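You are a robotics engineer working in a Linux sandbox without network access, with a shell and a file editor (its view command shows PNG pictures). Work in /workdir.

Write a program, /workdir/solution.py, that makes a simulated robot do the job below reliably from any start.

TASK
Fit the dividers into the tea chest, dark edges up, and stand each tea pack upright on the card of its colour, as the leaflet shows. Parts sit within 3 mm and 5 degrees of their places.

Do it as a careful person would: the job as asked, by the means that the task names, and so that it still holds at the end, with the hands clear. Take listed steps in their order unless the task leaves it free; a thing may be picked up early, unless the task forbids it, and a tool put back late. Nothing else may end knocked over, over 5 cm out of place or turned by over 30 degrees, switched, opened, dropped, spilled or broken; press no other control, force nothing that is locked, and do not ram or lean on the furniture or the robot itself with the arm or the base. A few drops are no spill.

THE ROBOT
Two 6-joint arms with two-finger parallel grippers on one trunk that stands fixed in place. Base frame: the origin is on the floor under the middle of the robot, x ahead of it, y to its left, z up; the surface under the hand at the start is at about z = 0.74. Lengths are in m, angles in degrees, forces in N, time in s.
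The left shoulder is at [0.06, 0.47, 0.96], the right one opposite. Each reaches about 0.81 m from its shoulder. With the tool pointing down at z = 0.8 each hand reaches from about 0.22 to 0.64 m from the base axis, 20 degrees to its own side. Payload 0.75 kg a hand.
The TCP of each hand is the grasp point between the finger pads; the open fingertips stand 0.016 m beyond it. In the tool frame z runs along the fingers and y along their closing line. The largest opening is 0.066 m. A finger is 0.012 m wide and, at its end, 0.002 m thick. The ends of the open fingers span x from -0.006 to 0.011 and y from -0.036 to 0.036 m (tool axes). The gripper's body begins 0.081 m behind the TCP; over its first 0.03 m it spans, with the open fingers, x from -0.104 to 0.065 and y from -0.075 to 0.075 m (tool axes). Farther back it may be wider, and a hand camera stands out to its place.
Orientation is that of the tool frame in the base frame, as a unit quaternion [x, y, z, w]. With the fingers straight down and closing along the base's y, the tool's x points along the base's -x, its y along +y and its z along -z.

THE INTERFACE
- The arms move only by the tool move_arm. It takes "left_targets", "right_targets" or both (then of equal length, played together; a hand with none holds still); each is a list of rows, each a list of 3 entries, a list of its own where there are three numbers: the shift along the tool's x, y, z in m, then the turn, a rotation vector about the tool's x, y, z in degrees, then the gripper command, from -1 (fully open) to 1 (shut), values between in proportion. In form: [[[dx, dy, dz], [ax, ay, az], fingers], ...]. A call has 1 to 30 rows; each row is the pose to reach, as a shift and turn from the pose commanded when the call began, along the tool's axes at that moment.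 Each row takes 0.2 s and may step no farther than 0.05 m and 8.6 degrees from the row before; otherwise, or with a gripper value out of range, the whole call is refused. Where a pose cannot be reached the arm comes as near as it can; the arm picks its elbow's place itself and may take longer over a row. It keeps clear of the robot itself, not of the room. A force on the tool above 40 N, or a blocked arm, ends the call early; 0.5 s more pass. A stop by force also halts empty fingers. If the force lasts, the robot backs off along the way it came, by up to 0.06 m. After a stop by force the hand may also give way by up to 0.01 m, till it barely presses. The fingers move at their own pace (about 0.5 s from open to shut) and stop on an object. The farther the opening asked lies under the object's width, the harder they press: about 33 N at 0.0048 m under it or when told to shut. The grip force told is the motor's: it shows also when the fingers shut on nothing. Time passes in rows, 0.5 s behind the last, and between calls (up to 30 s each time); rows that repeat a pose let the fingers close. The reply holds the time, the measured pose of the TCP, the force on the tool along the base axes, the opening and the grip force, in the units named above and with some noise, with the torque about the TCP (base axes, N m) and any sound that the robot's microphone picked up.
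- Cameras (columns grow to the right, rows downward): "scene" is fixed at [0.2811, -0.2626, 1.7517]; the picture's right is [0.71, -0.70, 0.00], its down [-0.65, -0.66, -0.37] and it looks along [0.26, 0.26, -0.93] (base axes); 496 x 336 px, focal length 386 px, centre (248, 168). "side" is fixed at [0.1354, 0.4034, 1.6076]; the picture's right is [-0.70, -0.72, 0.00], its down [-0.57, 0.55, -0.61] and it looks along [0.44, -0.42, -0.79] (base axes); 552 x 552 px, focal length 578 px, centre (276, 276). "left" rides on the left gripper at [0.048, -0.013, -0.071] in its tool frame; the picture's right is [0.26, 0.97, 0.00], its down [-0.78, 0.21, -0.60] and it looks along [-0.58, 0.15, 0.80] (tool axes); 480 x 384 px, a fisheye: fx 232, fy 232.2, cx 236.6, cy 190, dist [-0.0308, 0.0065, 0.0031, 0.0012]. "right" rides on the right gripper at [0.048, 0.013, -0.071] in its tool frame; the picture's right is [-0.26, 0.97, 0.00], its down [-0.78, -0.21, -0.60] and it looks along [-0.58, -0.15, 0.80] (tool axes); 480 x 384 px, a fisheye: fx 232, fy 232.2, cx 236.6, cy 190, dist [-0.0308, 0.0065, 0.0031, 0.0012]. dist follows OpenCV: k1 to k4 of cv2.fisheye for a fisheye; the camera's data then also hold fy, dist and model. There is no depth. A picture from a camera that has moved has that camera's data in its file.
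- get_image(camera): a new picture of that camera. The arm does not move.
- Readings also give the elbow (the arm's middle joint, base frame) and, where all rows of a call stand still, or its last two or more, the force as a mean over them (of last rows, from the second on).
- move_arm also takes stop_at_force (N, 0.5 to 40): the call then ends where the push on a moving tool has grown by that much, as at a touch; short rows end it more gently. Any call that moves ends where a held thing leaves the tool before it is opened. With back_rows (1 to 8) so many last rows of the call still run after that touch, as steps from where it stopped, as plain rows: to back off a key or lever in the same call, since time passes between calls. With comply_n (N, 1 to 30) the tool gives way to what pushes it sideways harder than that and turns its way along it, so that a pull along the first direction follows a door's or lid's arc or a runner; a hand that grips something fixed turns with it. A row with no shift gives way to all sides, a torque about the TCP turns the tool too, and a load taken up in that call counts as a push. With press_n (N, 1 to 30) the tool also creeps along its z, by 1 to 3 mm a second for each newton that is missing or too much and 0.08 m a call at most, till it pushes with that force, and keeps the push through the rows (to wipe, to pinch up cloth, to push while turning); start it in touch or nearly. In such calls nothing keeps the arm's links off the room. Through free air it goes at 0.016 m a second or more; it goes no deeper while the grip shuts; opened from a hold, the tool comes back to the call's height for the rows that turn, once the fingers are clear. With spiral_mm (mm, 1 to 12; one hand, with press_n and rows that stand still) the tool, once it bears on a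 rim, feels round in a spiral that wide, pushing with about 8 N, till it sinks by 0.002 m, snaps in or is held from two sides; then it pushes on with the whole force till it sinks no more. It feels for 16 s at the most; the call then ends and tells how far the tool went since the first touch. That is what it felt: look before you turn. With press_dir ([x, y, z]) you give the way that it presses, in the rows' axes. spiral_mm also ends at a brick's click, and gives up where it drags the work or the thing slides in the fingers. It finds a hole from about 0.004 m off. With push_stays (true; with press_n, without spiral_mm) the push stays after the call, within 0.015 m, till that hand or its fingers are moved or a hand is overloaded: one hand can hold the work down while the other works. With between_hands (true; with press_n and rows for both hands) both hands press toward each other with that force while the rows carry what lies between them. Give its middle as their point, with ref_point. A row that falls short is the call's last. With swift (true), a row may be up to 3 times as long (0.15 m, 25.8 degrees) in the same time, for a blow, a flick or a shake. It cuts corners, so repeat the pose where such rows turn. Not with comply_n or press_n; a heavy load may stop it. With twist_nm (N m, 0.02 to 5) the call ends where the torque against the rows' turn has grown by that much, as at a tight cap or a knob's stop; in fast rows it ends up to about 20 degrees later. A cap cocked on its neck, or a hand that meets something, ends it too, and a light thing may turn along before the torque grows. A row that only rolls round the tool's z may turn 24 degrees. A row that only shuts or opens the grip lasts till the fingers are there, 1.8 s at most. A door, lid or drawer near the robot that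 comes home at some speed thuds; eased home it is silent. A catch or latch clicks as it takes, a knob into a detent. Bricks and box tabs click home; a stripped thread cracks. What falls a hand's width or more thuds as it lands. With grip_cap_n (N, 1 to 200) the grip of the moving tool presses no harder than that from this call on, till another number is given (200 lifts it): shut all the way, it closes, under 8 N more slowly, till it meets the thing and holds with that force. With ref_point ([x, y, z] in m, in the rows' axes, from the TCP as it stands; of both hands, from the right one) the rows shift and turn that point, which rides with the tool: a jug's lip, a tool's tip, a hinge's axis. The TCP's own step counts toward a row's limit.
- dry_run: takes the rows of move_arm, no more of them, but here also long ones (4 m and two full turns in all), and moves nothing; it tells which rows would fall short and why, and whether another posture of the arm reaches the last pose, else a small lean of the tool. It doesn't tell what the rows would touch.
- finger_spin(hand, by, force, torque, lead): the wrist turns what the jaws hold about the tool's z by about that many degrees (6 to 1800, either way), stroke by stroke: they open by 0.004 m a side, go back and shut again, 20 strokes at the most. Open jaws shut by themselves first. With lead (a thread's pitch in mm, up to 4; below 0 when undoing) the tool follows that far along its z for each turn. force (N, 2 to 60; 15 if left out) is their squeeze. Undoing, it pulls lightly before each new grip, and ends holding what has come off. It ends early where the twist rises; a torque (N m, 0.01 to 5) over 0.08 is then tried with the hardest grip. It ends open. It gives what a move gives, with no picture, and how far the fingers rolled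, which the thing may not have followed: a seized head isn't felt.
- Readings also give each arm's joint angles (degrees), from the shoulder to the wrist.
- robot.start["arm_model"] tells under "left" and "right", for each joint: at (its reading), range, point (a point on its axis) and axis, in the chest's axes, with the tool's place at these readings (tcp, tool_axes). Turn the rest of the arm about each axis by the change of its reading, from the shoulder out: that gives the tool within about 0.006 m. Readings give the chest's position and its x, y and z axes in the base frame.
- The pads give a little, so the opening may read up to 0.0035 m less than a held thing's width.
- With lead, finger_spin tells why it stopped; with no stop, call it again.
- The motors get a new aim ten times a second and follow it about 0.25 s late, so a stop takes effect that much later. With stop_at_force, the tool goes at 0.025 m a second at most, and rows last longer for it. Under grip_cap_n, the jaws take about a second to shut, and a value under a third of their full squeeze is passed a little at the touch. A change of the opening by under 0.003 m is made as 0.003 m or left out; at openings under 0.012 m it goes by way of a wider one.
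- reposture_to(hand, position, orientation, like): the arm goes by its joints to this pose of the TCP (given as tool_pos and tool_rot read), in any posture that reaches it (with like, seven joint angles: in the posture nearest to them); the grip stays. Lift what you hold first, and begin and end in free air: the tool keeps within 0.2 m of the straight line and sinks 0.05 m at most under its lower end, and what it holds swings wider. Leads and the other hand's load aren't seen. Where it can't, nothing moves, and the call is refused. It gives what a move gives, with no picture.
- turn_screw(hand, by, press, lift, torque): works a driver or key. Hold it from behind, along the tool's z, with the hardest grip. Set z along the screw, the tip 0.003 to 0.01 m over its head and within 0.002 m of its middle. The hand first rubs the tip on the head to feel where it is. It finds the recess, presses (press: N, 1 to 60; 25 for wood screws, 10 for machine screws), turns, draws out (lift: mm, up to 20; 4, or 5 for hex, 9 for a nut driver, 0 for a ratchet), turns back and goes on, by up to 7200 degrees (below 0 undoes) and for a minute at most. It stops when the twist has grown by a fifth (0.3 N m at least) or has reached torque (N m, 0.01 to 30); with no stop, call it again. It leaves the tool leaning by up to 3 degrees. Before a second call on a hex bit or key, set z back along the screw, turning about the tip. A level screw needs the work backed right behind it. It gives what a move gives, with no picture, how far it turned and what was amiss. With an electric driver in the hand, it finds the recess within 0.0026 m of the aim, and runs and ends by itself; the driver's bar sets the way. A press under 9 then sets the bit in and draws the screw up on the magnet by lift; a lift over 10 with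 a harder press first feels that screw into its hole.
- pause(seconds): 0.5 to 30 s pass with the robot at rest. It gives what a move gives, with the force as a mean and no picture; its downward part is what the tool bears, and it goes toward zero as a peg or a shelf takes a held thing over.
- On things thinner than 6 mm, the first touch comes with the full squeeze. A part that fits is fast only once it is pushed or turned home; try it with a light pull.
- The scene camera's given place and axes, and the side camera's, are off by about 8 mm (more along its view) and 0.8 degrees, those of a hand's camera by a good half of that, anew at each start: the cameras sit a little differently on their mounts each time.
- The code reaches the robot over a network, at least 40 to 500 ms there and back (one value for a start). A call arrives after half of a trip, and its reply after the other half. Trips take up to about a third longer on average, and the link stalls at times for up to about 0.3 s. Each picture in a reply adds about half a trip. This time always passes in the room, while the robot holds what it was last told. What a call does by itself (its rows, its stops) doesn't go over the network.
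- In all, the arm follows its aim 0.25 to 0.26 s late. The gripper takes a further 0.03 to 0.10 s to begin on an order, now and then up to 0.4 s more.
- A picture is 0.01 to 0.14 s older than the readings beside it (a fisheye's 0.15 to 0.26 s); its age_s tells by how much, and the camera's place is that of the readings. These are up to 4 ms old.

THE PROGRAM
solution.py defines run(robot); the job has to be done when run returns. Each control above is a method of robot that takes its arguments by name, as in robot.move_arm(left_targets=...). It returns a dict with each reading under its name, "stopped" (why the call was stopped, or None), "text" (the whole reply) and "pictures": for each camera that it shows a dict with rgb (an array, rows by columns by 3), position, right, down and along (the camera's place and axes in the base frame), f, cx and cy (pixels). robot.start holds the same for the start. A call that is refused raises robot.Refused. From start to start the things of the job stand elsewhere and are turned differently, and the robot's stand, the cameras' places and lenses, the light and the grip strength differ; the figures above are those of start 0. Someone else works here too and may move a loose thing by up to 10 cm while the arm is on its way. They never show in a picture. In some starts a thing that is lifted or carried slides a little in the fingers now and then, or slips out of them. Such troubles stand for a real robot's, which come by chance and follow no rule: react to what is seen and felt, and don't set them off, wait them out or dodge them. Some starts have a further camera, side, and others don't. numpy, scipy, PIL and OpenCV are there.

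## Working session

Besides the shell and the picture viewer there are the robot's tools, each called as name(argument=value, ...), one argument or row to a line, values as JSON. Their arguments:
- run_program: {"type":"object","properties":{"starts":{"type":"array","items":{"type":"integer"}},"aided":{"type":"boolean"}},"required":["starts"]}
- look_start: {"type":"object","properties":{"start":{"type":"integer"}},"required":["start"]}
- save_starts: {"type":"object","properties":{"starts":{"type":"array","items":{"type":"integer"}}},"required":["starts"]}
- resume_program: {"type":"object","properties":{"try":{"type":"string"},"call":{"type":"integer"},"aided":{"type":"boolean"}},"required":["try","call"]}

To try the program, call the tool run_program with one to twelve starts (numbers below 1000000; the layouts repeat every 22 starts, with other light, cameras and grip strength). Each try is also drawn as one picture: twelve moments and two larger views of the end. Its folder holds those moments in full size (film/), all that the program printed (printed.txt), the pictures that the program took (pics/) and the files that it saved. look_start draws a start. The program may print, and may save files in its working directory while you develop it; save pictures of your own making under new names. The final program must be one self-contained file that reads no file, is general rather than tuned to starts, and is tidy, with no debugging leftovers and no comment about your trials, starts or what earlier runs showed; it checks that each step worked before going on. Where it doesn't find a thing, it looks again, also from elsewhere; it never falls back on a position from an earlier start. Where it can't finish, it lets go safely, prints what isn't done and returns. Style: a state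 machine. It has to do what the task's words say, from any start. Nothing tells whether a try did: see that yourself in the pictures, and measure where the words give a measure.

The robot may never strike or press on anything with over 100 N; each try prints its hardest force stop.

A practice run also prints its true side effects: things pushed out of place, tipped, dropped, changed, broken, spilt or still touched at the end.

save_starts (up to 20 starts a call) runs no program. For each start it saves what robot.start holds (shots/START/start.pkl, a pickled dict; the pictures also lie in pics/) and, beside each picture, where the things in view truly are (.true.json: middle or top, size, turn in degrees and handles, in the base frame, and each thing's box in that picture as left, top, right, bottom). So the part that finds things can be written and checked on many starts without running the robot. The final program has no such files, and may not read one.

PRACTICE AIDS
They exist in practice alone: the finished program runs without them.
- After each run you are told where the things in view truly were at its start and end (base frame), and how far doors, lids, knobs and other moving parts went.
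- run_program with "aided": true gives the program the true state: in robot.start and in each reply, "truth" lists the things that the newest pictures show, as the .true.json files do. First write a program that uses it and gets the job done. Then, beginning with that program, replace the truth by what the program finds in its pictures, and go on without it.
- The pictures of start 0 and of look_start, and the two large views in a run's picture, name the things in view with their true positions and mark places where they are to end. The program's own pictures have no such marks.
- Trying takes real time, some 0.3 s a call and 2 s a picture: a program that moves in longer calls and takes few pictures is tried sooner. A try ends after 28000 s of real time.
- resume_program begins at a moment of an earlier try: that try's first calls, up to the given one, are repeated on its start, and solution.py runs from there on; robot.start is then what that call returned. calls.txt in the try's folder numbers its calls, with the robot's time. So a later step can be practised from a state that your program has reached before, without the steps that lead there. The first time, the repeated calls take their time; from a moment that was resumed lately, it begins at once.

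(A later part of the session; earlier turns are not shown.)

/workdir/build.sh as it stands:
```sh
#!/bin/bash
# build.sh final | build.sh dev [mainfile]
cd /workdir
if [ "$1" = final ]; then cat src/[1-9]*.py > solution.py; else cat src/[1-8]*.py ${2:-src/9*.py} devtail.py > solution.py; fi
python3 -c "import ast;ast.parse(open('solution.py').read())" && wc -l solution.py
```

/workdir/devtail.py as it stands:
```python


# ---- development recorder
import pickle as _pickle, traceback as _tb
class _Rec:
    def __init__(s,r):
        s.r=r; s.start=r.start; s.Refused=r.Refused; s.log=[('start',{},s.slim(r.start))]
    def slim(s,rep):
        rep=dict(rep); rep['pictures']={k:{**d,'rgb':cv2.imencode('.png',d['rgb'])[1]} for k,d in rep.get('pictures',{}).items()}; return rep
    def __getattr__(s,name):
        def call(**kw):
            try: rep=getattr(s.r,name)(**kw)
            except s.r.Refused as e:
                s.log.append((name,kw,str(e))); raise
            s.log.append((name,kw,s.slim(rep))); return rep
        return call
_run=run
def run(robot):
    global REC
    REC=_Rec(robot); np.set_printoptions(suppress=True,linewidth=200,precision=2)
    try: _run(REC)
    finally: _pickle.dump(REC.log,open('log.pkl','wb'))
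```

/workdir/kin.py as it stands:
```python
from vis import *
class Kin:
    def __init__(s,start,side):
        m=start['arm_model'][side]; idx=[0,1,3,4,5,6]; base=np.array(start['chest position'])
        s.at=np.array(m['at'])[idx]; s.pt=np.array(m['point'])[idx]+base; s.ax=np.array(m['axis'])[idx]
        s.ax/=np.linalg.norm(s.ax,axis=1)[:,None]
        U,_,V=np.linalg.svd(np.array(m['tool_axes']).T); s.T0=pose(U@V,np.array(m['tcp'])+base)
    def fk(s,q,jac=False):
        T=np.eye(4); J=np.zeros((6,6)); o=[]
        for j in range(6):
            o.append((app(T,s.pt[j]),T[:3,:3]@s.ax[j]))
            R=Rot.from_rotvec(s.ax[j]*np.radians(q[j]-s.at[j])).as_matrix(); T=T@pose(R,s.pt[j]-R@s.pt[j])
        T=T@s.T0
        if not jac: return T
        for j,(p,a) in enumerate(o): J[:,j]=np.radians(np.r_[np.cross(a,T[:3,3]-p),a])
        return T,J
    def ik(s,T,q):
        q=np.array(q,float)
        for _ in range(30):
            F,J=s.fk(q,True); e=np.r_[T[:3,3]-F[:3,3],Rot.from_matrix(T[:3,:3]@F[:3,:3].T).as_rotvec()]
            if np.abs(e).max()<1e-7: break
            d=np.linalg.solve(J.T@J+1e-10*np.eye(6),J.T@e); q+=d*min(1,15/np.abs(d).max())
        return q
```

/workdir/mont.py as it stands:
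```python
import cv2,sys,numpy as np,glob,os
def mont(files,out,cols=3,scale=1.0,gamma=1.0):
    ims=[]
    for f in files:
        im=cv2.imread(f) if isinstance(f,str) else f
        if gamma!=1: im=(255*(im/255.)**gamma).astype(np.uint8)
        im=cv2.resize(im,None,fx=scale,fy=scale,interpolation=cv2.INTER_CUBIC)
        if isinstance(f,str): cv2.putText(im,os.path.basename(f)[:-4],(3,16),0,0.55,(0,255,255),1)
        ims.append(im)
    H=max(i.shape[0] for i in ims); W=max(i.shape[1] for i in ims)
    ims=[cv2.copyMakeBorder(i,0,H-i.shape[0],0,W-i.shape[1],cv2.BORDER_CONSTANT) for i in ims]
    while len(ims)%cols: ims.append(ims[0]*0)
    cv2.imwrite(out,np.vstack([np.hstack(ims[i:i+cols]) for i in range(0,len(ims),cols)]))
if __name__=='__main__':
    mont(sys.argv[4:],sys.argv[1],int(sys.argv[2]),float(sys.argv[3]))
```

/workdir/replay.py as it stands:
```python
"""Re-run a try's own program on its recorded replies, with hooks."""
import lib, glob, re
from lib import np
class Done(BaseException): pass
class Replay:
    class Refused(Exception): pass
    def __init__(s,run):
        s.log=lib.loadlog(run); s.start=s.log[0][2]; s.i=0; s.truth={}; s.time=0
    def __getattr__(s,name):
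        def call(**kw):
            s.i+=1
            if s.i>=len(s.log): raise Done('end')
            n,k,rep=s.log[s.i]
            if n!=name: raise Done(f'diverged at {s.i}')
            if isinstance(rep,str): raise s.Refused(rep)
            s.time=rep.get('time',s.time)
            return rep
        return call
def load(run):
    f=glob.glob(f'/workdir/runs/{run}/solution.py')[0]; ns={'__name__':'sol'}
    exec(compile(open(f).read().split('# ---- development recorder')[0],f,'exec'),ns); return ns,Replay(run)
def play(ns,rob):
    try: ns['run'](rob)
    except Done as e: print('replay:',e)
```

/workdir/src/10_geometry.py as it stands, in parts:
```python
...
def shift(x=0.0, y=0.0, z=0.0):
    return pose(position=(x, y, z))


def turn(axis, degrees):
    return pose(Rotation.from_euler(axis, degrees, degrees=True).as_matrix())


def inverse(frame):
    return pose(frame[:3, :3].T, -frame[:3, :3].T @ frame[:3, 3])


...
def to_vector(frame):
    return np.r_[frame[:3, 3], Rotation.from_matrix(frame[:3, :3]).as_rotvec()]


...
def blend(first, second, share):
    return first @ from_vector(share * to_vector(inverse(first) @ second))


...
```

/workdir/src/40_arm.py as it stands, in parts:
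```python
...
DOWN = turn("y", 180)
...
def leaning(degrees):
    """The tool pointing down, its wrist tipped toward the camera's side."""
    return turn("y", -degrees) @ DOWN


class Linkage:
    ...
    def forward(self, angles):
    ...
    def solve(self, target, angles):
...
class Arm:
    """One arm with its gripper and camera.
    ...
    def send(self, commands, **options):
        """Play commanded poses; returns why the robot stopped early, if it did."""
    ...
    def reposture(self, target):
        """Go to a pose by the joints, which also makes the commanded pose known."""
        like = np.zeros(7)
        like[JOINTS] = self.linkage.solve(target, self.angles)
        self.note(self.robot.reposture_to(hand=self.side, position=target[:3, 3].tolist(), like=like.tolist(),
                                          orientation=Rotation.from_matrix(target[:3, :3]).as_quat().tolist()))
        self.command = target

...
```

```bash
cd /workdir && cat > t_joint.py <<'E'
from lib import *
import replay,glob
def joints(r):
    ns,rob=replay.load(r); A=ns['Arm']; send=A.send; E=[]
    def sd(s,c,**k):
        q0=s.angles; c0=s.linkage.solve(s.command,q0); o=send(s,c,**k); c1=s.linkage.solve(c[-1],s.angles); E.append((s.side,len(c),c0,c1,q0,s.angles,rob.time)); return o
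    A.send=sd; replay.play(ns,rob); return E
if __name__=='__main__':
    E=[e for e in joints(sys.argv[1]) if e[0]==sys.argv[2]]
    for side,n,c0,c1,q0,q1,t in E[int(sys.argv[3]):int(sys.argv[4])]:
        print('%2d'%n,' | '.join('%5.2f %5.2f %5.2f'%(np.clip(a,-9,9),np.clip(b,-9,9),c) for a,b,c in zip(c1-c0,q1-q0,q1-c1)))
E
python3 t_joint.py 009_start11 right 4 44
```

```text
10 -9.00 -9.00  0.12 |  9.00  9.00  0.30 | -9.00 -9.00  1.42 |  0.07  0.29  0.19 |  9.00  9.00 -0.42 |  9.00  9.00 -0.44
 2  0.31  0.00 -0.18 |  0.05  0.37  0.62 | -0.85 -1.49  0.78 | -0.07  0.01  0.27 |  0.27  0.87  0.18 |  0.16  0.23 -0.37
 2  0.15  0.00 -0.33 | -0.89  0.05  1.56 |  1.68  0.87 -0.03 | -0.08 -0.00  0.34 | -0.88 -0.92  0.14 | -0.88 -0.57 -0.06
 2  0.14  0.19 -0.28 | -0.31 -0.11  1.76 | -1.34 -0.28  1.03 | -0.07 -0.30  0.12 |  0.42  0.01 -0.26 |  0.85  0.70 -0.20
 2 -0.24 -0.01 -0.05 | -0.22 -0.16  1.83 | -0.16 -0.35  0.85 |  0.48  0.36  0.00 |  0.30  0.47 -0.09 | -0.40  0.05  0.24
 4  2.43  1.79 -0.72 | -2.12 -1.75  2.19 |  9.00  9.00 -0.52 | -0.30 -0.21  0.21 | -9.00 -9.00  0.34 |  2.46  1.32 -0.93
 2  0.38  0.49 -0.61 | -0.32 -0.33  2.17 |  0.35  0.47 -0.40 | -0.05 -0.11  0.14 | -0.12 -0.09  0.37 |  0.59  0.65 -0.86
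 2 -0.81 -0.28 -0.08 | -0.04 -0.37  1.84 | -1.32 -0.44  0.49 |  0.22  0.05 -0.03 | -0.04 -0.11  0.30 |  0.04  0.39 -0.51
 2  0.77  0.44 -0.40 |  1.59  0.33  0.58 |  1.27  0.61 -0.18 | -0.08 -0.05  0.01 |  0.47  0.24  0.07 | -1.07 -0.57 -0.01
 2 -0.57 -0.13  0.04 | -0.66 -0.00  1.23 | -0.95  0.02  0.80 |  0.09 -0.00 -0.08 | -0.42 -0.53 -0.04 |  0.77  0.33 -0.45
 4 -2.19 -2.08  0.09 |  7.18  6.27  0.35 | -9.00 -9.00  1.23 | -7.96 -7.68  0.32 | -9.00 -9.00  0.15 |  1.69  1.91 -0.25
 2 -0.06 -0.03  0.12 |  0.19  0.11  0.28 | -0.40 -0.22  1.40 | -0.14 -0.14  0.33 | -0.12 -0.36 -0.09 | -0.49  0.06  0.30
 2 -0.04  0.01  0.17 |  0.09  0.20  0.38 | -0.20 -0.36  1.24 | -0.03 -0.36 -0.01 |  0.08  0.20  0.02 | -0.24 -0.29  0.25
 2 -0.05  0.03  0.25 | -1.59 -0.41  1.57 |  1.57  1.07  0.74 |  0.40  0.19 -0.22 |  0.06 -0.23 -0.27 |  0.28  0.11  0.08
 2 -0.08 -0.06  0.27 |  1.52  0.19  0.23 | -1.47 -0.56  1.65 |  0.12  0.15 -0.19 | -0.04 -0.21 -0.44 | -0.27 -0.14  0.20
 4 -9.00 -9.00 -0.16 | -5.19 -3.89  1.62 |  9.00  7.93  0.06 |  2.44  2.86  0.29 | -5.68 -4.84  0.44 | -9.00 -9.00 -0.42
 2  0.70  0.72 -0.14 |  0.68  0.08  1.02 |  0.46  0.39 -0.01 | -0.23 -0.55 -0.02 | -0.42 -0.48  0.38 |  0.49  0.61 -0.30
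 2 -0.34 -0.05  0.15 | -0.68 -0.09  1.61 |  0.13  0.23  0.09 | -0.18  0.14  0.29 |  0.36  0.20  0.22 |  0.03 -0.01 -0.35
 2 -0.21 -0.04  0.32 |  0.68 -0.04  0.90 | -1.57 -0.77  0.90 |  0.23 -0.12 -0.05 | -0.37 -0.25  0.35 | -0.01  0.24 -0.09
 2 -0.18 -0.14  0.37 |  0.68  0.24  0.46 |  1.51  0.95  0.34 | -0.30 -0.33 -0.09 |  0.75 -0.03 -0.43 |  0.03  0.10 -0.01
 6  9.00  9.00  0.21 |  0.60  0.85  0.79 | -9.00 -9.00  1.31 |  5.74  5.58 -0.32 |  9.00  9.00 -0.55 | -9.00 -9.00  0.78
 2 -0.54 -0.50  0.25 | -1.19  0.06  2.04 | -0.26 -0.60  0.97 |  0.24  0.49 -0.07 |  0.11  0.35 -0.31 | -0.71 -1.38  0.12
 2  0.20  0.04  0.10 | -0.36 -0.25  2.14 |  0.96 -0.01  0.00 | -0.23 -0.00  0.16 | -0.88 -0.58 -0.01 |  0.77  0.27 -0.39
 2  0.05  0.01  0.05 | -0.15 -0.47  1.82 |  0.25  0.74  0.49 | -0.18 -0.28  0.05 |  0.70  0.26 -0.45 |  0.23  0.47 -0.15
 2  0.04 -0.03 -0.02 |  1.39  0.13  0.56 | -0.97 -0.49  0.96 |  0.23 -0.01 -0.19 |  0.09  0.73  0.19 | -0.55 -0.13  0.27
 8  9.00  9.00  0.30 |  9.00  9.00 -0.35 | -9.00 -9.00  2.56 | -1.36 -1.41 -0.17 |  9.00  9.00 -0.86 |  9.00  9.00  0.01
 2 -0.27 -0.22  0.35 |  0.79  1.20  0.06 | -0.85 -1.58  1.82 | -0.12 -0.00 -0.05 |  0.81  1.21 -0.46 | -0.44 -0.24  0.20
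 2 -0.07 -0.13  0.28 | -2.07 -0.05  2.07 |  0.70 -0.09  1.04 | -0.00  0.02 -0.04 | -0.76 -0.27  0.03 |  0.28 -0.02 -0.10
 2  0.09 -0.05  0.15 | -0.18 -0.42  1.83 |  0.70  0.42  0.76 |  0.00  0.13  0.09 |  0.28  0.19 -0.06 |  0.07 -0.05 -0.22
 2  0.08 -0.00  0.07 |  2.02  0.44  0.25 | -1.40 -0.59  1.57 | -0.12 -0.08  0.13 | -0.26 -0.62 -0.42 |  0.11  0.22 -0.10
 6  4.15  3.96 -0.12 |  6.50  6.52  0.55 |  1.33  1.20  0.95 | -6.48 -6.39  0.24 | -9.00 -8.96  0.03 |  9.00  9.00 -0.48
 2  0.17  0.01 -0.28 | -1.65 -0.41  1.79 |  0.90  1.07  1.13 | -0.10 -0.16  0.18 | -0.32 -0.85 -0.50 |  0.32  0.60 -0.20
 2  0.16  0.13 -0.31 |  1.36  0.12  0.55 | -0.34 -0.66  0.81 |  0.39  0.23  0.02 |  0.47  1.02  0.04 | -0.64 -0.02  0.42
 2  0.05  0.05 -0.31 | -1.30  0.02  1.86 | -0.02 -0.83  0.00 | -0.36 -0.08  0.30 | -0.07  0.38  0.49 | -0.18 -0.59  0.01
 2 -0.29  0.03  0.01 | -0.05  0.26  2.18 |  0.85  0.20 -0.65 | -0.09 -0.19  0.19 | -0.78 -0.42  0.86 |  0.63  0.35 -0.26
13 -7.55 -7.25  0.26 | -1.21 -2.83  0.47 |  6.15  7.82  1.22 |  9.00  9.00 -0.11 | -5.29 -6.30 -0.32 | -9.00 -9.00  0.35
 2  0.60  0.26 -0.09 |  0.06  0.40  0.81 | -0.32 -1.07  0.47 |  0.08 -0.03 -0.22 |  0.24  0.78  0.22 | -0.24 -0.07  0.52
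 2 -0.57 -0.06  0.43 | -1.65 -0.36  2.11 |  1.69  1.59  0.38 |  0.11  0.06 -0.26 | -1.06 -1.34 -0.06 | -0.18 -0.28  0.42
 2 -0.14 -0.18  0.38 |  1.37  0.01  0.75 | -1.10 -0.02  1.46 |  0.06  0.12 -0.20 |  0.64  0.22 -0.48 |  0.75  0.28 -0.05
 2  0.27 -0.01  0.10 | -0.67  0.07  1.48 | -0.75 -1.65  0.56 | -0.46 -0.29 -0.03 |  0.53  1.27  0.27 | -0.69 -0.20  0.44
```

```bash
cd /workdir && cat > exp2.py <<'E'

def run(robot):
    L,R=Arm(robot,'left'),Arm(robot,'right')
    L.reposture(shift(0.22,0.62,1.0)@DOWN); A=R; A.reposture(shift(0.33,-0.1,0.92)@DOWN)
    q=A.linkage.solve(A.command,A.angles); out=[]
    def step(tag,dq,n,hold=1):
        nonlocal q
        A.send([A.linkage.forward(q+dq*min(1,k/n))[0] for k in range(1,n+1+hold)]); q=q+dq; out.append((tag,q.copy(),A.angles.copy(),A.command,A.tool))
    I=np.eye(6)
    for j in range(6):
        for d in [.2]*10+[-.2]*14+[.2]*4: step(f'sweep{j}',I[j]*d,1)
    for n in(1,5):
        for j in(0,1,2,4):
            for d in [1,-1,1,-1,1,-1]: step(f'jump{j}_{n}',I[j]*d*[.8,1.8,1.6,0,.8][j],n)
    for k in range(4): step('rest',0*q,1)
    import pickle; pickle.dump(out,open('sysid.pkl','wb'))
E
./build.sh dev exp2.py
```

```text
701 solution.py
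```

run_program(
  starts=[11],
  aided=true,
)

```text
start 11: the program ran to its end; ended at 286 s after 222 calls; force stops 0; side effects: none; picture: runs/010_start11/film.png
truly, at the start (base frame, m): long divider middle [0.602, 0.33, 0.773], turned -87.0 degrees; short divider middle [0.422, 0.321, 0.773], turned -87.0 degrees; short divider middle [0.482, 0.324, 0.773], turned -87.0 degrees; short divider middle [0.542, 0.327, 0.773], turned -87.0 degrees; black tea pack middle [0.56, -0.344, 0.785], turned -87.0 degrees; blue tea pack middle [0.453, -0.183, 0.785], turned -91.0 degrees; green tea pack middle [0.659, -0.259, 0.785], turned -91.0 degrees; yellow tea pack middle [0.458, -0.347, 0.785], turned -88.0 degrees; red tea pack middle [0.555, -0.18, 0.785], turned -90.0 degrees; orange tea pack middle [0.657, -0.177, 0.785], turned -89.0 degrees; purple tea pack middle [0.455, -0.265, 0.785], turned -86.0 degrees; white tea pack middle [0.557, -0.262, 0.785], turned -85.0 degrees; raisin box middle [0.368, -0.773, 0.75], turned 1.0 degrees; cheese pack middle [0.483, -0.767, 0.75], turned 4.0 degrees; cocoa drink box middle [0.243, -0.78, 0.757], turned 5.0 degrees; tea chest middle [0.502, 0.03, 0.77], turned -87.0 degrees
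truly, at the end (base frame, m): long divider middle [0.602, 0.33, 0.773], turned -87.0 degrees; short divider middle [0.422, 0.321, 0.773], turned -87.0 degrees; short divider middle [0.482, 0.324, 0.773], turned -87.0 degrees; short divider middle [0.542, 0.327, 0.773], turned -87.0 degrees; black tea pack middle [0.56, -0.344, 0.785], turned -87.0 degrees; blue tea pack middle [0.453, -0.183, 0.785], turned -91.0 degrees; green tea pack middle [0.659, -0.259, 0.785], turned -91.0 degrees; yellow tea pack middle [0.458, -0.347, 0.785], turned -88.0 degrees; red tea pack middle [0.555, -0.18, 0.785], turned -90.0 degrees; orange tea pack middle [0.657, -0.177, 0.785], turned -89.0 degrees; purple tea pack middle [0.455, -0.265, 0.785], turned -86.0 degrees; white tea pack middle [0.557, -0.262, 0.785], turned -85.0 degrees; tea chest middle [0.502, 0.03, 0.77], turned -87.0 degrees; tea tray middle [0.557, -0.262, 0.746], turned -88.0 degrees; breakfast tray middle [0.408, 0.796, 0.749], turned -87.0 degrees
```

```bash
cd /workdir && python3 - <<'E'
from lib import *
import glob
D=pickle.load(open(sorted(glob.glob('runs/*/sysid.pkl'))[-1],'rb'))
from itertools import groupby
prev=D[0]
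for tag,g in groupby(D,lambda d:d[0]):
    g=list(g); 
    if tag=='rest': print(tag,[ (d[2]-d[1]).round(2) for d in g]); continue
    j=int(tag[5] if tag[0]=='s' else tag[4]); Q=np.array([prev[2]]+[d[2] for d in g]); dq=np.diff(Q,axis=0); prev=g[-1]
    print(tag,'err',' '.join('%.2f'%(d[2]-d[1])[j] for d in g)); print('     dq',' '.join('%.2f'%x for x in dq[:,j]),' others max',abs(dq).max(0))
E
```

```text
sweep0 err -0.16 -0.22 -0.14 -0.22 -0.42 -0.40 -0.24 -0.13 -0.24 -0.24 -0.05 0.17 0.27 0.10 0.14 -0.03 -0.02 0.15 0.34 0.35 0.19 0.06 0.08 0.20 0.00 -0.17 -0.40 -0.23
     dq 0.00 0.14 0.28 0.12 -0.00 0.23 0.35 0.31 0.09 0.21 -0.02 0.02 -0.10 -0.37 -0.16 -0.37 -0.18 -0.03 -0.01 -0.19 -0.36 -0.33 -0.18 -0.08 0.00 0.03 -0.03 0.37  others max [0.37 0.09 0.39 0.19 0.48 0.28]
sweep1 err 0.83 0.61 0.47 0.31 0.45 0.36 0.26 0.31 0.38 0.49 0.65 0.83 1.02 1.28 1.48 1.63 1.83 1.98 2.02 2.22 1.95 2.10 1.77 1.95 1.76 1.57 1.39 1.17
     dq 0.00 -0.02 0.06 0.04 0.33 0.12 0.09 0.26 0.26 0.31 -0.05 -0.02 -0.01 0.05 0.00 -0.05 0.00 -0.05 -0.16 -0.00 -0.47 -0.05 -0.53 -0.02 0.01 0.01 0.02 -0.02  others max [0.11 0.53 0.29 0.15 0.66 0.15]
sweep2 err 0.66 0.47 0.56 0.56 0.60 0.50 0.30 0.07 0.24 0.24 0.51 0.37 0.47 0.71 0.58 0.80 0.68 0.94 1.05 0.85 1.03 1.18 0.75 0.77 0.51 0.22 0.06 0.07
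     dq 0.39 0.01 0.29 0.20 0.24 0.10 0.00 -0.03 0.37 0.20 0.08 -0.35 -0.09 0.03 -0.33 0.02 -0.32 0.05 -0.09 -0.40 -0.01 -0.05 -0.63 -0.18 -0.07 -0.08 0.03 0.21  others max [0.07 0.07 0.63 0.19 0.8  0.15]
sweep3 err -0.06 -0.26 -0.39 -0.15 -0.35 -0.11 -0.31 -0.05 -0.25 -0.45 -0.25 0.05 0.25 0.04 0.24 0.43 0.03 0.30 -0.01 0.19 0.03 0.23 0.43 0.10 -0.10 -0.30 0.08 -0.12
     dq -0.04 -0.00 0.07 0.44 0.00 0.44 0.00 0.46 0.00 0.00 0.00 0.10 -0.00 -0.41 0.00 -0.00 -0.60 0.07 -0.51 0.00 -0.36 0.00 0.00 -0.53 -0.00 0.00 0.59 0.00  others max [0.06 0.07 0.32 0.6  0.45 0.22]
sweep4 err 0.02 -0.25 0.25 0.03 0.45 0.07 -0.22 -0.34 -0.01 -0.32 -0.12 -0.01 0.10 0.30 0.06 0.26 -0.25 -0.04 0.15 0.49 -0.06 0.14 0.34 -0.20 -0.09 -0.27 -0.33 0.13
     dq -0.00 -0.07 0.70 -0.03 0.62 -0.18 -0.09 0.08 0.53 -0.11 0.00 -0.09 -0.09 0.00 -0.44 0.00 -0.71 0.01 -0.01 0.14 -0.76 0.00 0.00 -0.74 0.31 0.02 0.15 0.66  others max [0.09 0.09 0.15 0.2  0.76 0.33]
sweep5 err -0.33 -0.08 -0.28 -0.21 -0.06 -0.26 -0.43 -0.51 -0.71 -0.77 -0.57 -0.37 -0.01 0.07 0.27 0.06 0.26 0.03 0.23 0.30 0.48 0.69 0.30 0.50 0.30 -0.11 -0.31 -0.51
     dq 0.00 0.46 0.00 0.26 0.35 0.00 0.03 0.12 -0.00 0.14 0.00 0.00 0.17 -0.12 0.00 -0.41 0.00 -0.44 0.00 -0.13 -0.01 0.01 -0.59 0.00 0.00 -0.20 0.00 0.00  others max [0.07 0.07 0.12 0.33 0.38 0.59]
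jump0_1 err -0.20 0.22 -0.32 0.40 -0.32 0.17
     dq 0.62 -0.38 0.26 -0.08 0.08 -0.31  others max [0.62 0.04 0.21 0.09 0.6  0.22]
jump1_1 err 0.35 1.85 0.50 1.86 0.05 1.68
     dq 0.98 -0.30 0.45 -0.44 -0.01 -0.17  others max [0.2  0.98 0.13 0.16 0.52 0.13]
jump2_1 err 0.27 1.13 0.08 1.00 0.33 0.63
     dq 1.33 -0.74 0.55 -0.67 0.93 -1.30  others max [0.04 0.21 1.33 0.2  0.35 0.14]
jump4_1 err -0.05 0.21 0.22 0.33 -0.14 0.14
     dq 0.58 -0.54 0.81 -0.70 0.33 -0.52  others max [0.06 0.12 0.2  0.1  0.81 0.09]
jump0_5 err -0.12 0.14 -0.24 0.48 -0.20 0.36
     dq 0.65 -0.54 0.42 -0.08 0.12 -0.24  others max [0.65 0.04 0.06 0.16 0.7  0.24]
jump1_5 err 0.47 2.00 0.22 1.77 0.27 1.91
     dq 0.85 -0.27 0.02 -0.25 0.30 -0.16  others max [0.24 0.85 0.17 0.26 0.44 0.44]
jump2_5 err 0.26 0.92 0.40 0.93 0.08 1.10
     dq 1.41 -0.94 1.07 -1.07 0.75 -0.58  others max [0.02 0.24 1.41 0.11 0.39 0.21]
jump4_5 err -0.13 -0.02 0.18 -0.03 -0.50 -0.25
     dq 0.91 -0.68 0.99 -1.00 0.33 -0.55  others max [0.09 0.08 0.27 0.18 1.   0.38]
rest [array([ 0.1 ,  1.53,  0.62,  0.06, -0.27,  0.2 ]), array([ 0.1 ,  1.53,  0.62,  0.06, -0.27,  0.2 ]), array([ 0.1 ,  1.53,  0.62,  0.06, -0.27,  0.2 ]), array([ 0.1 ,  1.53,  0.62,  0.06, -0.27,  0.2 ])]
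```

```bash
cd /workdir && python3 - <<'E'
from lib import *
import glob
D=pickle.load(open(sorted(glob.glob('runs/*/sysid.pkl'))[-1],'rb'))
for d in D[:14]+D[112:124]+D[140:152]:
    print(d[0],(d[2]-d[1]),'  pos',(d[4][:3,3]-d[3][:3,3])*1000,'rot',np.degrees(to_vector(d[4]@inverse(d[3]))[3:]))
E
python3 an1.py | sed -n 20,40p | cut -c1-150; sed -n 10,14p runs/010_start11/calls.txt | cut -c1-300
```

```text
sweep0 [-0.16  1.   -0.07 -0.05  0.31  0.06]   pos [ 0.29 -2.04 -7.6 ] rot [-1.03  0.69 -0.2 ]
sweep0 [-0.22  0.99  0.32  0.02 -0.17  0.06]   pos [ 0.29 -2.47 -9.5 ] rot [-0.92  0.68 -0.29]
sweep0 [-0.14  1.02  0.22 -0.08 -0.16  0.03]   pos [ 0.29 -1.91 -9.2 ] rot [-0.92  0.57 -0.14]
sweep0 [-0.22  0.98  0.41 -0.07 -0.3   0.15]   pos [ 0.59 -2.63 -9.8 ] rot [-0.92  0.57 -0.34]
sweep0 [-0.42  1.01  0.37  0.12 -0.17 -0.03]   pos [ 1.19 -3.45 -9.9 ] rot [-0.92  0.79 -0.43]
sweep0 [-0.4   0.98  0.36  0.12 -0.13  0.08]   pos [ 1.   -3.37 -9.6 ] rot [-0.93  0.79 -0.51]
sweep0 [-0.24  1.02  0.51  0.13 -0.33 -0.14]   pos [ -0.08  -2.78 -10.7 ] rot [-0.93  0.79 -0.14]
sweep0 [-0.13  1.03  0.48 -0.04 -0.27  0.11]   pos [ -0.37  -2.59 -10.6 ] rot [-1.04  0.67 -0.22]
sweep0 [-0.24  0.98  0.73  0.06 -0.4  -0.07]   pos [ -0.35  -3.59 -11.4 ] rot [-1.04  0.79 -0.2 ]
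sweep0 [-0.24  1.03  0.63 -0.1  -0.33  0.08]   pos [  0.17  -3.69 -11.3 ] rot [-1.16  0.67 -0.28]
sweep0 [-0.05  1.02  0.64 -0.08 -0.17  0.05]   pos [ -1.45  -3.29 -11.3 ] rot [-1.27  0.78 -0.08]
sweep0 [ 0.17  1.04  0.61 -0.08 -0.16  0.08]   pos [ -2.87  -2.19 -11.3 ] rot [-1.27  0.78  0.12]
sweep0 [ 0.27  0.96  0.79 -0.12 -0.   -0.01]   pos [ -4.18  -2.98 -11.5 ] rot [-1.5   0.9   0.32]
sweep0 [ 0.1   1.01  0.67 -0.03  0.13 -0.06]   pos [ -3.3   -3.47 -11.3 ] rot [-1.5   1.02  0.18]
sweep4 [-0.05  1.16  0.53 -0.12  0.02  0.22]   pos [ -1.59  -3.44 -11.8 ] rot [-1.44  0.91 -0.23]
sweep4 [-0.    1.19  0.5  -0.21 -0.25  0.29]   pos [ -0.98  -2.57 -11.91] rot [-1.28  0.68 -0.23]
sweep4 [-0.04  1.18  0.51 -0.02  0.25 -0.03]   pos [ -2.37  -3.81 -11.81] rot [-1.58  1.14 -0.  ]
sweep4 [-0.04  1.14  0.58 -0.02  0.03 -0.04]   pos [ -2.05  -3.45 -11.82] rot [-1.42  1.02 -0.  ]
sweep4 [-0.03  1.19  0.48 -0.01  0.45 -0.03]   pos [ -2.74  -4.18 -11.63] rot [-1.71  1.24 -0.  ]
sweep4 [-0.02  1.18  0.5  -0.03  0.07 -0.01]   pos [ -2.03  -3.22 -11.75] rot [-1.44  1.01 -0.  ]
sweep4 [-0.08  1.18  0.5   0.03 -0.22 -0.09]   pos [ -1.22  -2.56 -11.76] rot [-1.16  0.89 -0.  ]
sweep4 [-0.06  1.16  0.54 -0.04 -0.34 -0.16]   pos [ -1.01  -2.39 -11.78] rot [-1.11  0.78  0.11]
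sweep4 [ 0.03  1.2   0.54 -0.02 -0.01  0.03]   pos [ -2.3   -2.93 -12.  ] rot [-1.41  1.   -0.  ]
sweep4 [-0.05  1.13  0.69  0.14 -0.32 -0.09]   pos [ -2.09  -2.67 -12.23] rot [-1.13  1.   -0.  ]
sweep4 [-0.05  1.13  0.69  0.14 -0.12 -0.09]   pos [ -2.5   -3.23 -12.2 ] rot [-1.3   1.12 -0.  ]
sweep4 [ 0.    1.22  0.55 -0.05 -0.01 -0.1 ]   pos [ -2.11  -3.19 -12.28] rot [-1.46  1.01  0.11]
sweep5 [-0.    1.13  0.62  0.05  0.13 -0.33]   pos [ -2.8  -3.6 -12. ] rot [-1.49  1.15  0.31]
sweep5 [-0.02  1.12  0.69  0.   -0.25 -0.08]   pos [ -2.   -3.  -12.3] rot [-1.26  0.92  0.06]
sweep5 [-0.02  1.12  0.69  0.   -0.25 -0.28]   pos [ -2.   -3.  -12.3] rot [-1.26  0.92  0.26]
sweep5 [ 0.02  1.19  0.57  0.01 -0.2  -0.21]   pos [ -2.   -2.5 -12.3] rot [-1.25  0.93  0.23]
sweep5 [-0.05  1.17  0.62  0.14  0.   -0.06]   pos [ -2.5  -3.3 -12.3] rot [-1.36  1.16 -0.03]
sweep5 [-0.05  1.17  0.62  0.14  0.   -0.26]   pos [ -2.5  -3.3 -12.3] rot [-1.36  1.16  0.17]
sweep5 [-0.02  1.16  0.63  0.14 -0.   -0.43]   pos [ -2.7  -3.2 -12.3] rot [-1.36  1.16  0.37]
sweep5 [-0.01  1.18  0.6   0.14  0.01 -0.51]   pos [ -2.7  -3.1 -12.3] rot [-1.36  1.16  0.45]
sweep5 [-0.01  1.18  0.6   0.14  0.01 -0.71]   pos [ -2.7  -3.1 -12.3] rot [-1.36  1.17  0.65]
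sweep5 [-0.05  1.14  0.66  0.31 -0.04 -0.77]   pos [ -3.   -3.  -12.3] rot [-1.24  1.28  0.62]
sweep5 [-0.05  1.14  0.66  0.31 -0.04 -0.57]   pos [ -3.   -3.  -12.3] rot [-1.24  1.28  0.42]
sweep5 [-0.05  1.14  0.66  0.31 -0.04 -0.37]   pos [ -3.   -3.  -12.3] rot [-1.24  1.28  0.22]
step1_10       c [ 0.49  5.15  0.88 -1.35 -5.24  3.37] r-c [-0.33 -0.24  0.23 -0.08  0.06 -0.03] t-r [-0.21  1.06 -0.55 -1.69  0.08 -0.47] tcp t-r [ 6
step1_12       c [ 0.59  5.51  0.22 -1.28 -4.93  3.32] r-c [-0.32 -0.18  0.18 -0.08  0.05  0.02] t-r [-0.21  1.02 -0.51 -1.67  0.09 -0.49] tcp t-r [ 6
step1_10       c [ 0.49  5.15  0.88 -1.35 -5.24  3.37] r-c [-0.23  0.19 -0.52 -0.01  0.35 -0.05] t-r [-0.19  0.98 -0.39 -1.73 -0.03 -0.43] tcp t-r [ 6
step1_8        c [ 0.39  4.8   1.53 -1.41 -5.55  3.43] r-c [-0.1   0.52 -0.59  0.02  0.22 -0.03] t-r [-0.2   1.05 -0.58 -1.72  0.11 -0.48] tcp t-r [ 6
step1_6        c [ 0.3   4.44  2.17 -1.47 -5.85  3.49] r-c [-0.    0.89 -0.56  0.09  0.27 -0.12] t-r [-0.21  1.12 -0.66 -1.68  0.16 -0.52] tcp t-r [ 6
step1_4        c [ 0.2   4.09  2.81 -1.54 -6.14  3.54] r-c [ 0.06  1.3  -0.66  0.13  0.2  -0.23] t-r [-0.18  1.06 -0.55 -1.7   0.15 -0.46] tcp t-r [ 6
step1_2        c [ 0.1   3.75  3.44 -1.6  -6.44  3.59] r-c [ 0.17  1.43 -0.67  0.15  0.21 -0.24] t-r [-0.23  1.02 -0.54 -1.64  0.09 -0.53] tcp t-r [ 6
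step1_0        c [ 0.    3.4   4.07 -1.66 -6.73  3.64] r-c [ 0.23  1.36 -0.63  0.16  0.27 -0.27] t-r [-0.24  1.13 -0.69 -1.65  0.18 -0.56] tcp t-r [ 6
step2_2        c [ 0.    3.24  3.94 -1.59 -6.48  3.49] r-c [ 0.17  1.45 -0.5   0.1   0.09 -0.15] t-r [-0.19  1.06 -0.59 -1.68  0.11 -0.5 ] tcp t-r [ 6
step2_4        c [ 0.    3.09  3.81 -1.51 -6.22  3.35] r-c [ 0.18  1.34 -0.42  0.02  0.   -0.01] t-r [-0.2   1.15 -0.78 -1.62  0.35 -0.55] tcp t-r [ 6
step2_6        c [ 0.    2.93  3.68 -1.44 -5.96  3.2 ] r-c [ 0.19  1.31 -0.22 -0.06 -0.03  0.15] t-r [-0.2   1.23 -0.88 -1.6   0.4  -0.57] tcp t-r [ 6
step2_8        c [ 0.    2.78  3.54 -1.37 -5.7   3.05] r-c [ 0.17  1.18 -0.1  -0.1  -0.07  0.28] t-r [-0.17  1.16 -0.76 -1.66  0.3  -0.51] tcp t-r [ 6
step2_10       c [ 0.    2.63  3.4  -1.3  -5.44  2.91] r-c [ 0.19  1.34  0.01 -0.14  0.06  0.26] t-r [-0.19  1.24 -0.92 -1.54  0.44 -0.58] tcp t-r [ 6
step2_12       c [ 0.    2.48  3.26 -1.22 -5.18  2.76] r-c [ 0.2   1.39  0.1  -0.19  0.04  0.4 ] t-r [-0.21  1.1  -0.59 -1.67  0.16 -0.51] tcp t-r [ 6
step2_10       c [ 0.    2.63  3.4  -1.3  -5.44  2.91] r-c [ 0.18  1.24 -0.04 -0.13  0.17  0.24] t-r [-0.2   1.1  -0.65 -1.63  0.22 -0.54] tcp t-r [ 6
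step2_8        c [ 0.    2.78  3.54 -1.37 -5.7   3.05] r-c [ 0.21  1.03 -0.05 -0.15  0.2   0.16] t-r [-0.24  1.14 -0.76 -1.58  0.25 -0.6 ] tcp t-r [ 6
step2_6        c [ 0.    2.93  3.68 -1.44 -5.96  3.2 ] r-c [ 0.19  0.9  -0.25 -0.13  0.18 -0.03] t-r [-0.19  1.18 -0.8  -1.62  0.36 -0.55] tcp t-r [ 6
step2_4        c [ 0.    3.09  3.81 -1.51 -6.22  3.35] r-c [ 0.19  0.74 -0.29 -0.1   0.17 -0.19] t-r [-0.2   1.11 -0.62 -1.69  0.14 -0.47] tcp t-r [ 6
step2_2        c [ 0.    3.24  3.94 -1.59 -6.48  3.49] r-c [ 0.2   0.57 -0.36 -0.11  0.13 -0.15] t-r [-0.19  1.13 -0.69 -1.7   0.22 -0.49] tcp t-r [ 6
step2_0        c [ 0.    3.4   4.07 -1.66 -6.73  3.64] r-c [ 0.2   0.42 -0.4  -0.1   0.18 -0.11] t-r [-0.2   1.1  -0.62 -1.72  0.16 -0.47] tcp t-r [ 6
yaw0           c [ 0.    3.4   4.07 -1.66 -6.73  3.64] r-c [ 0.2   0.42 -0.4  -0.1   0.18 -0.11] t-r [-0.2   1.15 -0.73 -1.68  0.26 -0.5 ] tcp t-r [ 6
10 15.0 s move_arm
11 16.3 s move_arm
12 17.5 s move_arm
13 18.6 s move_arm
14 19.8 s move_arm
```

```bash
cd /workdir && cat > exp2.py <<'E'

def run(robot):
    L,R=Arm(robot,'left'),Arm(robot,'right')
    L.reposture(shift(0.22,0.62,1.0)@DOWN); A=R; out=[]
    for P,name in((shift(0.33,-0.1,0.92)@DOWN,'A'),(shift(0.46,-0.05,0.88)@leaning(22),'B')):
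        A.reposture(P)
        def step(tag,T,n=1,hold=1,**kw):
            c=A.command; A.send([blend(c,T,min(1,k/n)) for k in range(1,n+1+hold)],**kw); out.append((name+tag,A.linkage.solve(T,A.angles),A.angles.copy(),A.command,A.tool))
        for k in range(8): A.opening=[.04,.06][k%2]; step('grip',P)
        for k in range(8): step('roll',P@turn('z',2*(1-k%2)))
        for k in range(8): step('roll_hold3',P@turn('z',2*(1-k%2)),1,3)
        for k in range(8): step('roll_hold0',P@turn('z',2*(1-k%2)),1,0)
        for k in range(12): step('x2',shift(-0.002*(k+1))@P,1,2)
        for k in range(8): step('xback',shift(-0.024+0.015*(1-k%2))@P,3,1)
    import pickle; pickle.dump(out,open('sysid.pkl','wb'))
E
./build.sh dev exp2.py
```

```text
700 solution.py
```

run_program(
  starts=[1,11],
  aided=true,
)

```text
start 1: the program ran to its end; ended at 128 s after 107 calls; force stops 0; side effects: none; picture: runs/011_start1/film.png
truly, at the start (base frame, m): long divider middle [0.628, 0.297, 0.773], turned -92.0 degrees; short divider middle [0.448, 0.303, 0.773], turned -92.0 degrees; short divider middle [0.508, 0.301, 0.773], turned -92.0 degrees; short divider middle [0.568, 0.299, 0.773], turned -92.0 degrees; black tea pack middle [0.536, -0.372, 0.785], turned -91.0 degrees; blue tea pack middle [0.439, -0.205, 0.785], turned -95.0 degrees; green tea pack middle [0.64, -0.294, 0.785], turned -95.0 degrees; yellow tea pack middle [0.434, -0.369, 0.785], turned -92.0 degrees; red tea pack middle [0.541, -0.208, 0.785], turned -94.0 degrees; orange tea pack middle [0.643, -0.212, 0.785], turned -93.0 degrees; purple tea pack middle [0.437, -0.287, 0.785], turned -90.0 degrees; white tea pack middle [0.539, -0.29, 0.785], turned -89.0 degrees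; tea chest middle [0.503, 0.006, 0.77], turned -92.0 degrees; divider holder middle [0.538, 0.3, 0.753], turned -92.0 degrees; divider tray middle [0.558, 0.299, 0.746], turned -92.0 degrees; tea tray middle [0.539, -0.29, 0.746], turned -92.0 degrees
truly, at the end (base frame, m): long divider middle [0.628, 0.297, 0.773], turned -92.0 degrees; short divider middle [0.448, 0.303, 0.773], turned -92.0 degrees; short divider middle [0.508, 0.301, 0.773], turned -92.0 degrees; short divider middle [0.568, 0.299, 0.773], turned -92.0 degrees; black tea pack middle [0.536, -0.372, 0.785], turned -91.0 degrees; blue tea pack middle [0.439, -0.205, 0.785], turned -95.0 degrees; green tea pack middle [0.64, -0.294, 0.785], turned -95.0 degrees; yellow tea pack middle [0.434, -0.369, 0.785], turned -92.0 degrees; red tea pack middle [0.541, -0.208, 0.785], turned -94.0 degrees; orange tea pack middle [0.643, -0.212, 0.785], turned -93.0 degrees; purple tea pack middle [0.437, -0.287, 0.785], turned -90.0 degrees; white tea pack middle [0.539, -0.29, 0.785], turned -89.0 degrees; tea chest middle [0.503, 0.006, 0.77], turned -92.0 degrees; tea tray middle [0.539, -0.29, 0.746], turned -92.0 degrees; tea chest leaflet middle [0.826, -0.036, 0.873], turned -90.0 degrees; divider holder middle [0.538, 0.3, 0.753], turned -92.0 degrees

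start 11: the program ran to its end; ended at 148 s after 107 calls; force stops 0; side effects: none; picture: runs/011_start11/film.png
truly, at the start (base frame, m): long divider middle [0.602, 0.33, 0.773], turned -87.0 degrees; short divider middle [0.422, 0.321, 0.773], turned -87.0 degrees; short divider middle [0.482, 0.324, 0.773], turned -87.0 degrees; short divider middle [0.542, 0.327, 0.773], turned -87.0 degrees; black tea pack middle [0.56, -0.344, 0.785], turned -87.0 degrees; blue tea pack middle [0.453, -0.183, 0.785], turned -91.0 degrees; green tea pack middle [0.659, -0.259, 0.785], turned -91.0 degrees; yellow tea pack middle [0.458, -0.347, 0.785], turned -88.0 degrees; red tea pack middle [0.555, -0.18, 0.785], turned -90.0 degrees; orange tea pack middle [0.657, -0.177, 0.785], turned -89.0 degrees; purple tea pack middle [0.455, -0.265, 0.785], turned -86.0 degrees; white tea pack middle [0.557, -0.262, 0.785], turned -85.0 degrees; raisin box middle [0.368, -0.773, 0.75], turned 1.0 degrees; cheese pack middle [0.483, -0.767, 0.75], turned 4.0 degrees; cocoa drink box middle [0.243, -0.78, 0.757], turned 5.0 degrees; tea chest middle [0.502, 0.03, 0.77], turned -87.0 degrees
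truly, at the end (base frame, m): long divider middle [0.602, 0.33, 0.773], turned -87.0 degrees; short divider middle [0.422, 0.321, 0.773], turned -87.0 degrees; short divider middle [0.482, 0.324, 0.773], turned -87.0 degrees; short divider middle [0.542, 0.327, 0.773], turned -87.0 degrees; black tea pack middle [0.56, -0.344, 0.785], turned -87.0 degrees; blue tea pack middle [0.453, -0.183, 0.785], turned -91.0 degrees; green tea pack middle [0.659, -0.259, 0.785], turned -91.0 degrees; yellow tea pack middle [0.458, -0.347, 0.785], turned -88.0 degrees; red tea pack middle [0.555, -0.18, 0.785], turned -90.0 degrees; orange tea pack middle [0.657, -0.177, 0.785], turned -89.0 degrees; purple tea pack middle [0.455, -0.265, 0.785], turned -86.0 degrees; white tea pack middle [0.557, -0.262, 0.785], turned -85.0 degrees; tea chest middle [0.502, 0.03, 0.77], turned -87.0 degrees; tea tray middle [0.557, -0.262, 0.746], turned -88.0 degrees; breakfast tray middle [0.408, 0.796, 0.749], turned -87.0 degrees; tea chest leaflet middle [0.816, 0.046, 0.873], turned -87.0 degrees
```

```bash
cd /workdir && python3 - <<'E'
from lib import *
import glob
from itertools import groupby
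for f in sorted(glob.glob('runs/*/sysid.pkl'))[-2:]:
    print(f); D=pickle.load(open(f,'rb'))
    for tag,g in groupby(D,lambda d:d[0]):
        g=list(g); E=np.array([d[2]-d[1] for d in g]); P=np.array([d[4][:3,3]-d[3][:3,3] for d in g])*1000
        print('%-12s'%tag,'noise',(E[4:]-E[2:-2]).std(0)/1.41,'mm',(P[4:]-P[2:-2]).std(0)/1.41,'j5',E[:8,4])
E
```

```text
runs/011_start1/sysid.pkl
Agrip        noise [0.03 0.02 0.05 0.12 0.14 0.08] mm [0.29 0.23 0.06] j5 [ 0.13 -0.33  0.4  -0.02 -0.03 -0.13 -0.05 -0.05]
Aroll        noise [0.02 0.02 0.04 0.15 0.11 0.26] mm [0.45 0.4  0.08] j5 [-0.02 -0.01 -0.12  0.04 -0.06  0.23 -0.01 -0.01]
Aroll_hold3  noise [0.03 0.02 0.03 0.11 0.05 0.11] mm [0.27 0.21 0.  ] j5 [-0.04 -0.04  0.07 -0.02  0.07  0.04 -0.06  0.07]
Aroll_hold0  noise [0.01 0.02 0.02 0.12 0.04 0.12] mm [0.3  0.19 0.03] j5 [ 0.07 -0.02 -0.02  0.1   0.01  0.01 -0.08  0.04]
Ax2          noise [0.04 0.14 0.08 0.03 0.06 0.06] mm [0.29 0.23 1.06] j5 [0.18 0.33 0.15 0.34 0.27 0.27 0.34 0.22]
Axback       noise [0.03 0.06 0.08 0.   0.06 0.04] mm [0.22 0.29 0.38] j5 [-0.03  0.18  0.1   0.22 -0.06  0.25  0.02  0.25]
Bgrip        noise [0.01 0.04 0.07 0.05 0.07 0.04] mm [0.03 0.03 0.04] j5 [0.45 0.45 0.46 0.47 0.33 0.24 0.26 0.28]
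Broll        noise [0.02 0.02 0.06 0.11 0.19 0.18] mm [0.31 0.5  0.16] j5 [ 0.28  0.23 -0.07 -0.16  0.15 -0.09 -0.27 -0.38]
Broll_hold3  noise [0.01 0.02 0.04 0.06 0.16 0.05] mm [0.49 0.46 0.14] j5 [ 0.03  0.12 -0.12  0.48  0.19  0.32  0.08  0.01]
Broll_hold0  noise [0.01 0.03 0.04 0.08 0.31 0.18] mm [0.49 0.76 0.21] j5 [ 0.03 -0.31 -0.16 -0.29  0.21  0.35  0.08 -0.12]
Bx2          noise [0.05 0.1  0.08 0.05 0.11 0.08] mm [0.16 0.47 1.2 ] j5 [-0.1  -0.13 -0.16 -0.15 -0.25 -0.15 -0.03 -0.14]
Bxback       noise [0.02 0.05 0.07 0.01 0.02 0.03] mm [0.23 0.2  0.16] j5 [-0.31 -0.37 -0.21 -0.17 -0.27 -0.26 -0.39 -0.33]
runs/011_start11/sysid.pkl
Agrip        noise [0.02 0.01 0.01 0.06 0.01 0.04] mm [0.   0.04 0.  ] j5 [-0.15 -0.14  0.1   0.11  0.14  0.14  0.13  0.14]
Aroll        noise [0.01 0.03 0.04 0.09 0.16 0.1 ] mm [0.58 0.47 0.04] j5 [-0.24  0.27  0.17  0.18 -0.15 -0.03 -0.16  0.23]
Aroll_hold3  noise [0.01 0.03 0.04 0.03 0.03 0.18] mm [0.23 0.21 0.43] j5 [ 0.14  0.14 -0.22 -0.22 -0.22 -0.32 -0.32 -0.34]
Aroll_hold0  noise [0.03 0.04 0.07 0.09 0.07 0.21] mm [0.33 0.41 0.06] j5 [-0.2  -0.23 -0.32 -0.21 -0.11 -0.24  0.01 -0.27]
Ax2          noise [0.06 0.04 0.08 0.03 0.07 0.06] mm [0.38 0.38 0.37] j5 [-0.1  -0.21 -0.16 -0.11  0.01 -0.08 -0.12 -0.05]
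Axback       noise [0.12 0.11 0.16 0.04 0.06 0.11] mm [0.77 0.92 0.53] j5 [-0.48 -0.19 -0.35 -0.34 -0.45 -0.25 -0.35 -0.28]
Bgrip        noise [0.01 0.06 0.07 0.12 0.35 0.09] mm [0.46 1.2  0.25] j5 [ 0.12  0.35  0.39  0.46 -0.21  0.27  0.35 -0.43]
Broll        noise [0.01 0.04 0.16 0.08 0.34 0.14] mm [0.39 0.45 0.31] j5 [-0.44 -0.09  0.04 -0.13 -0.33 -0.31 -0.21  0.57]
Broll_hold3  noise [0.02 0.02 0.11 0.11 0.14 0.17] mm [0.21 0.13 0.62] j5 [ 0.19  0.2  -0.04 -0.2  -0.28 -0.1  -0.01  0.13]
Broll_hold0  noise [0.02 0.01 0.07 0.05 0.17 0.13] mm [0.08 0.41 0.33] j5 [-0.44 -0.25 -0.1   0.17  0.   -0.1   0.08  0.31]
Bx2          noise [0.04 0.2  0.26 0.05 0.16 0.08] mm [0.29 0.75 1.6 ] j5 [0.48 0.55 0.5  0.39 0.51 0.15 0.2  0.39]
Bxback       noise [0.03 0.02 0.09 0.03 0.09 0.06] mm [0.32 0.18 0.51] j5 [ 0.1   0.49  0.19  0.63  0.15  0.33 -0.04  0.33]
```

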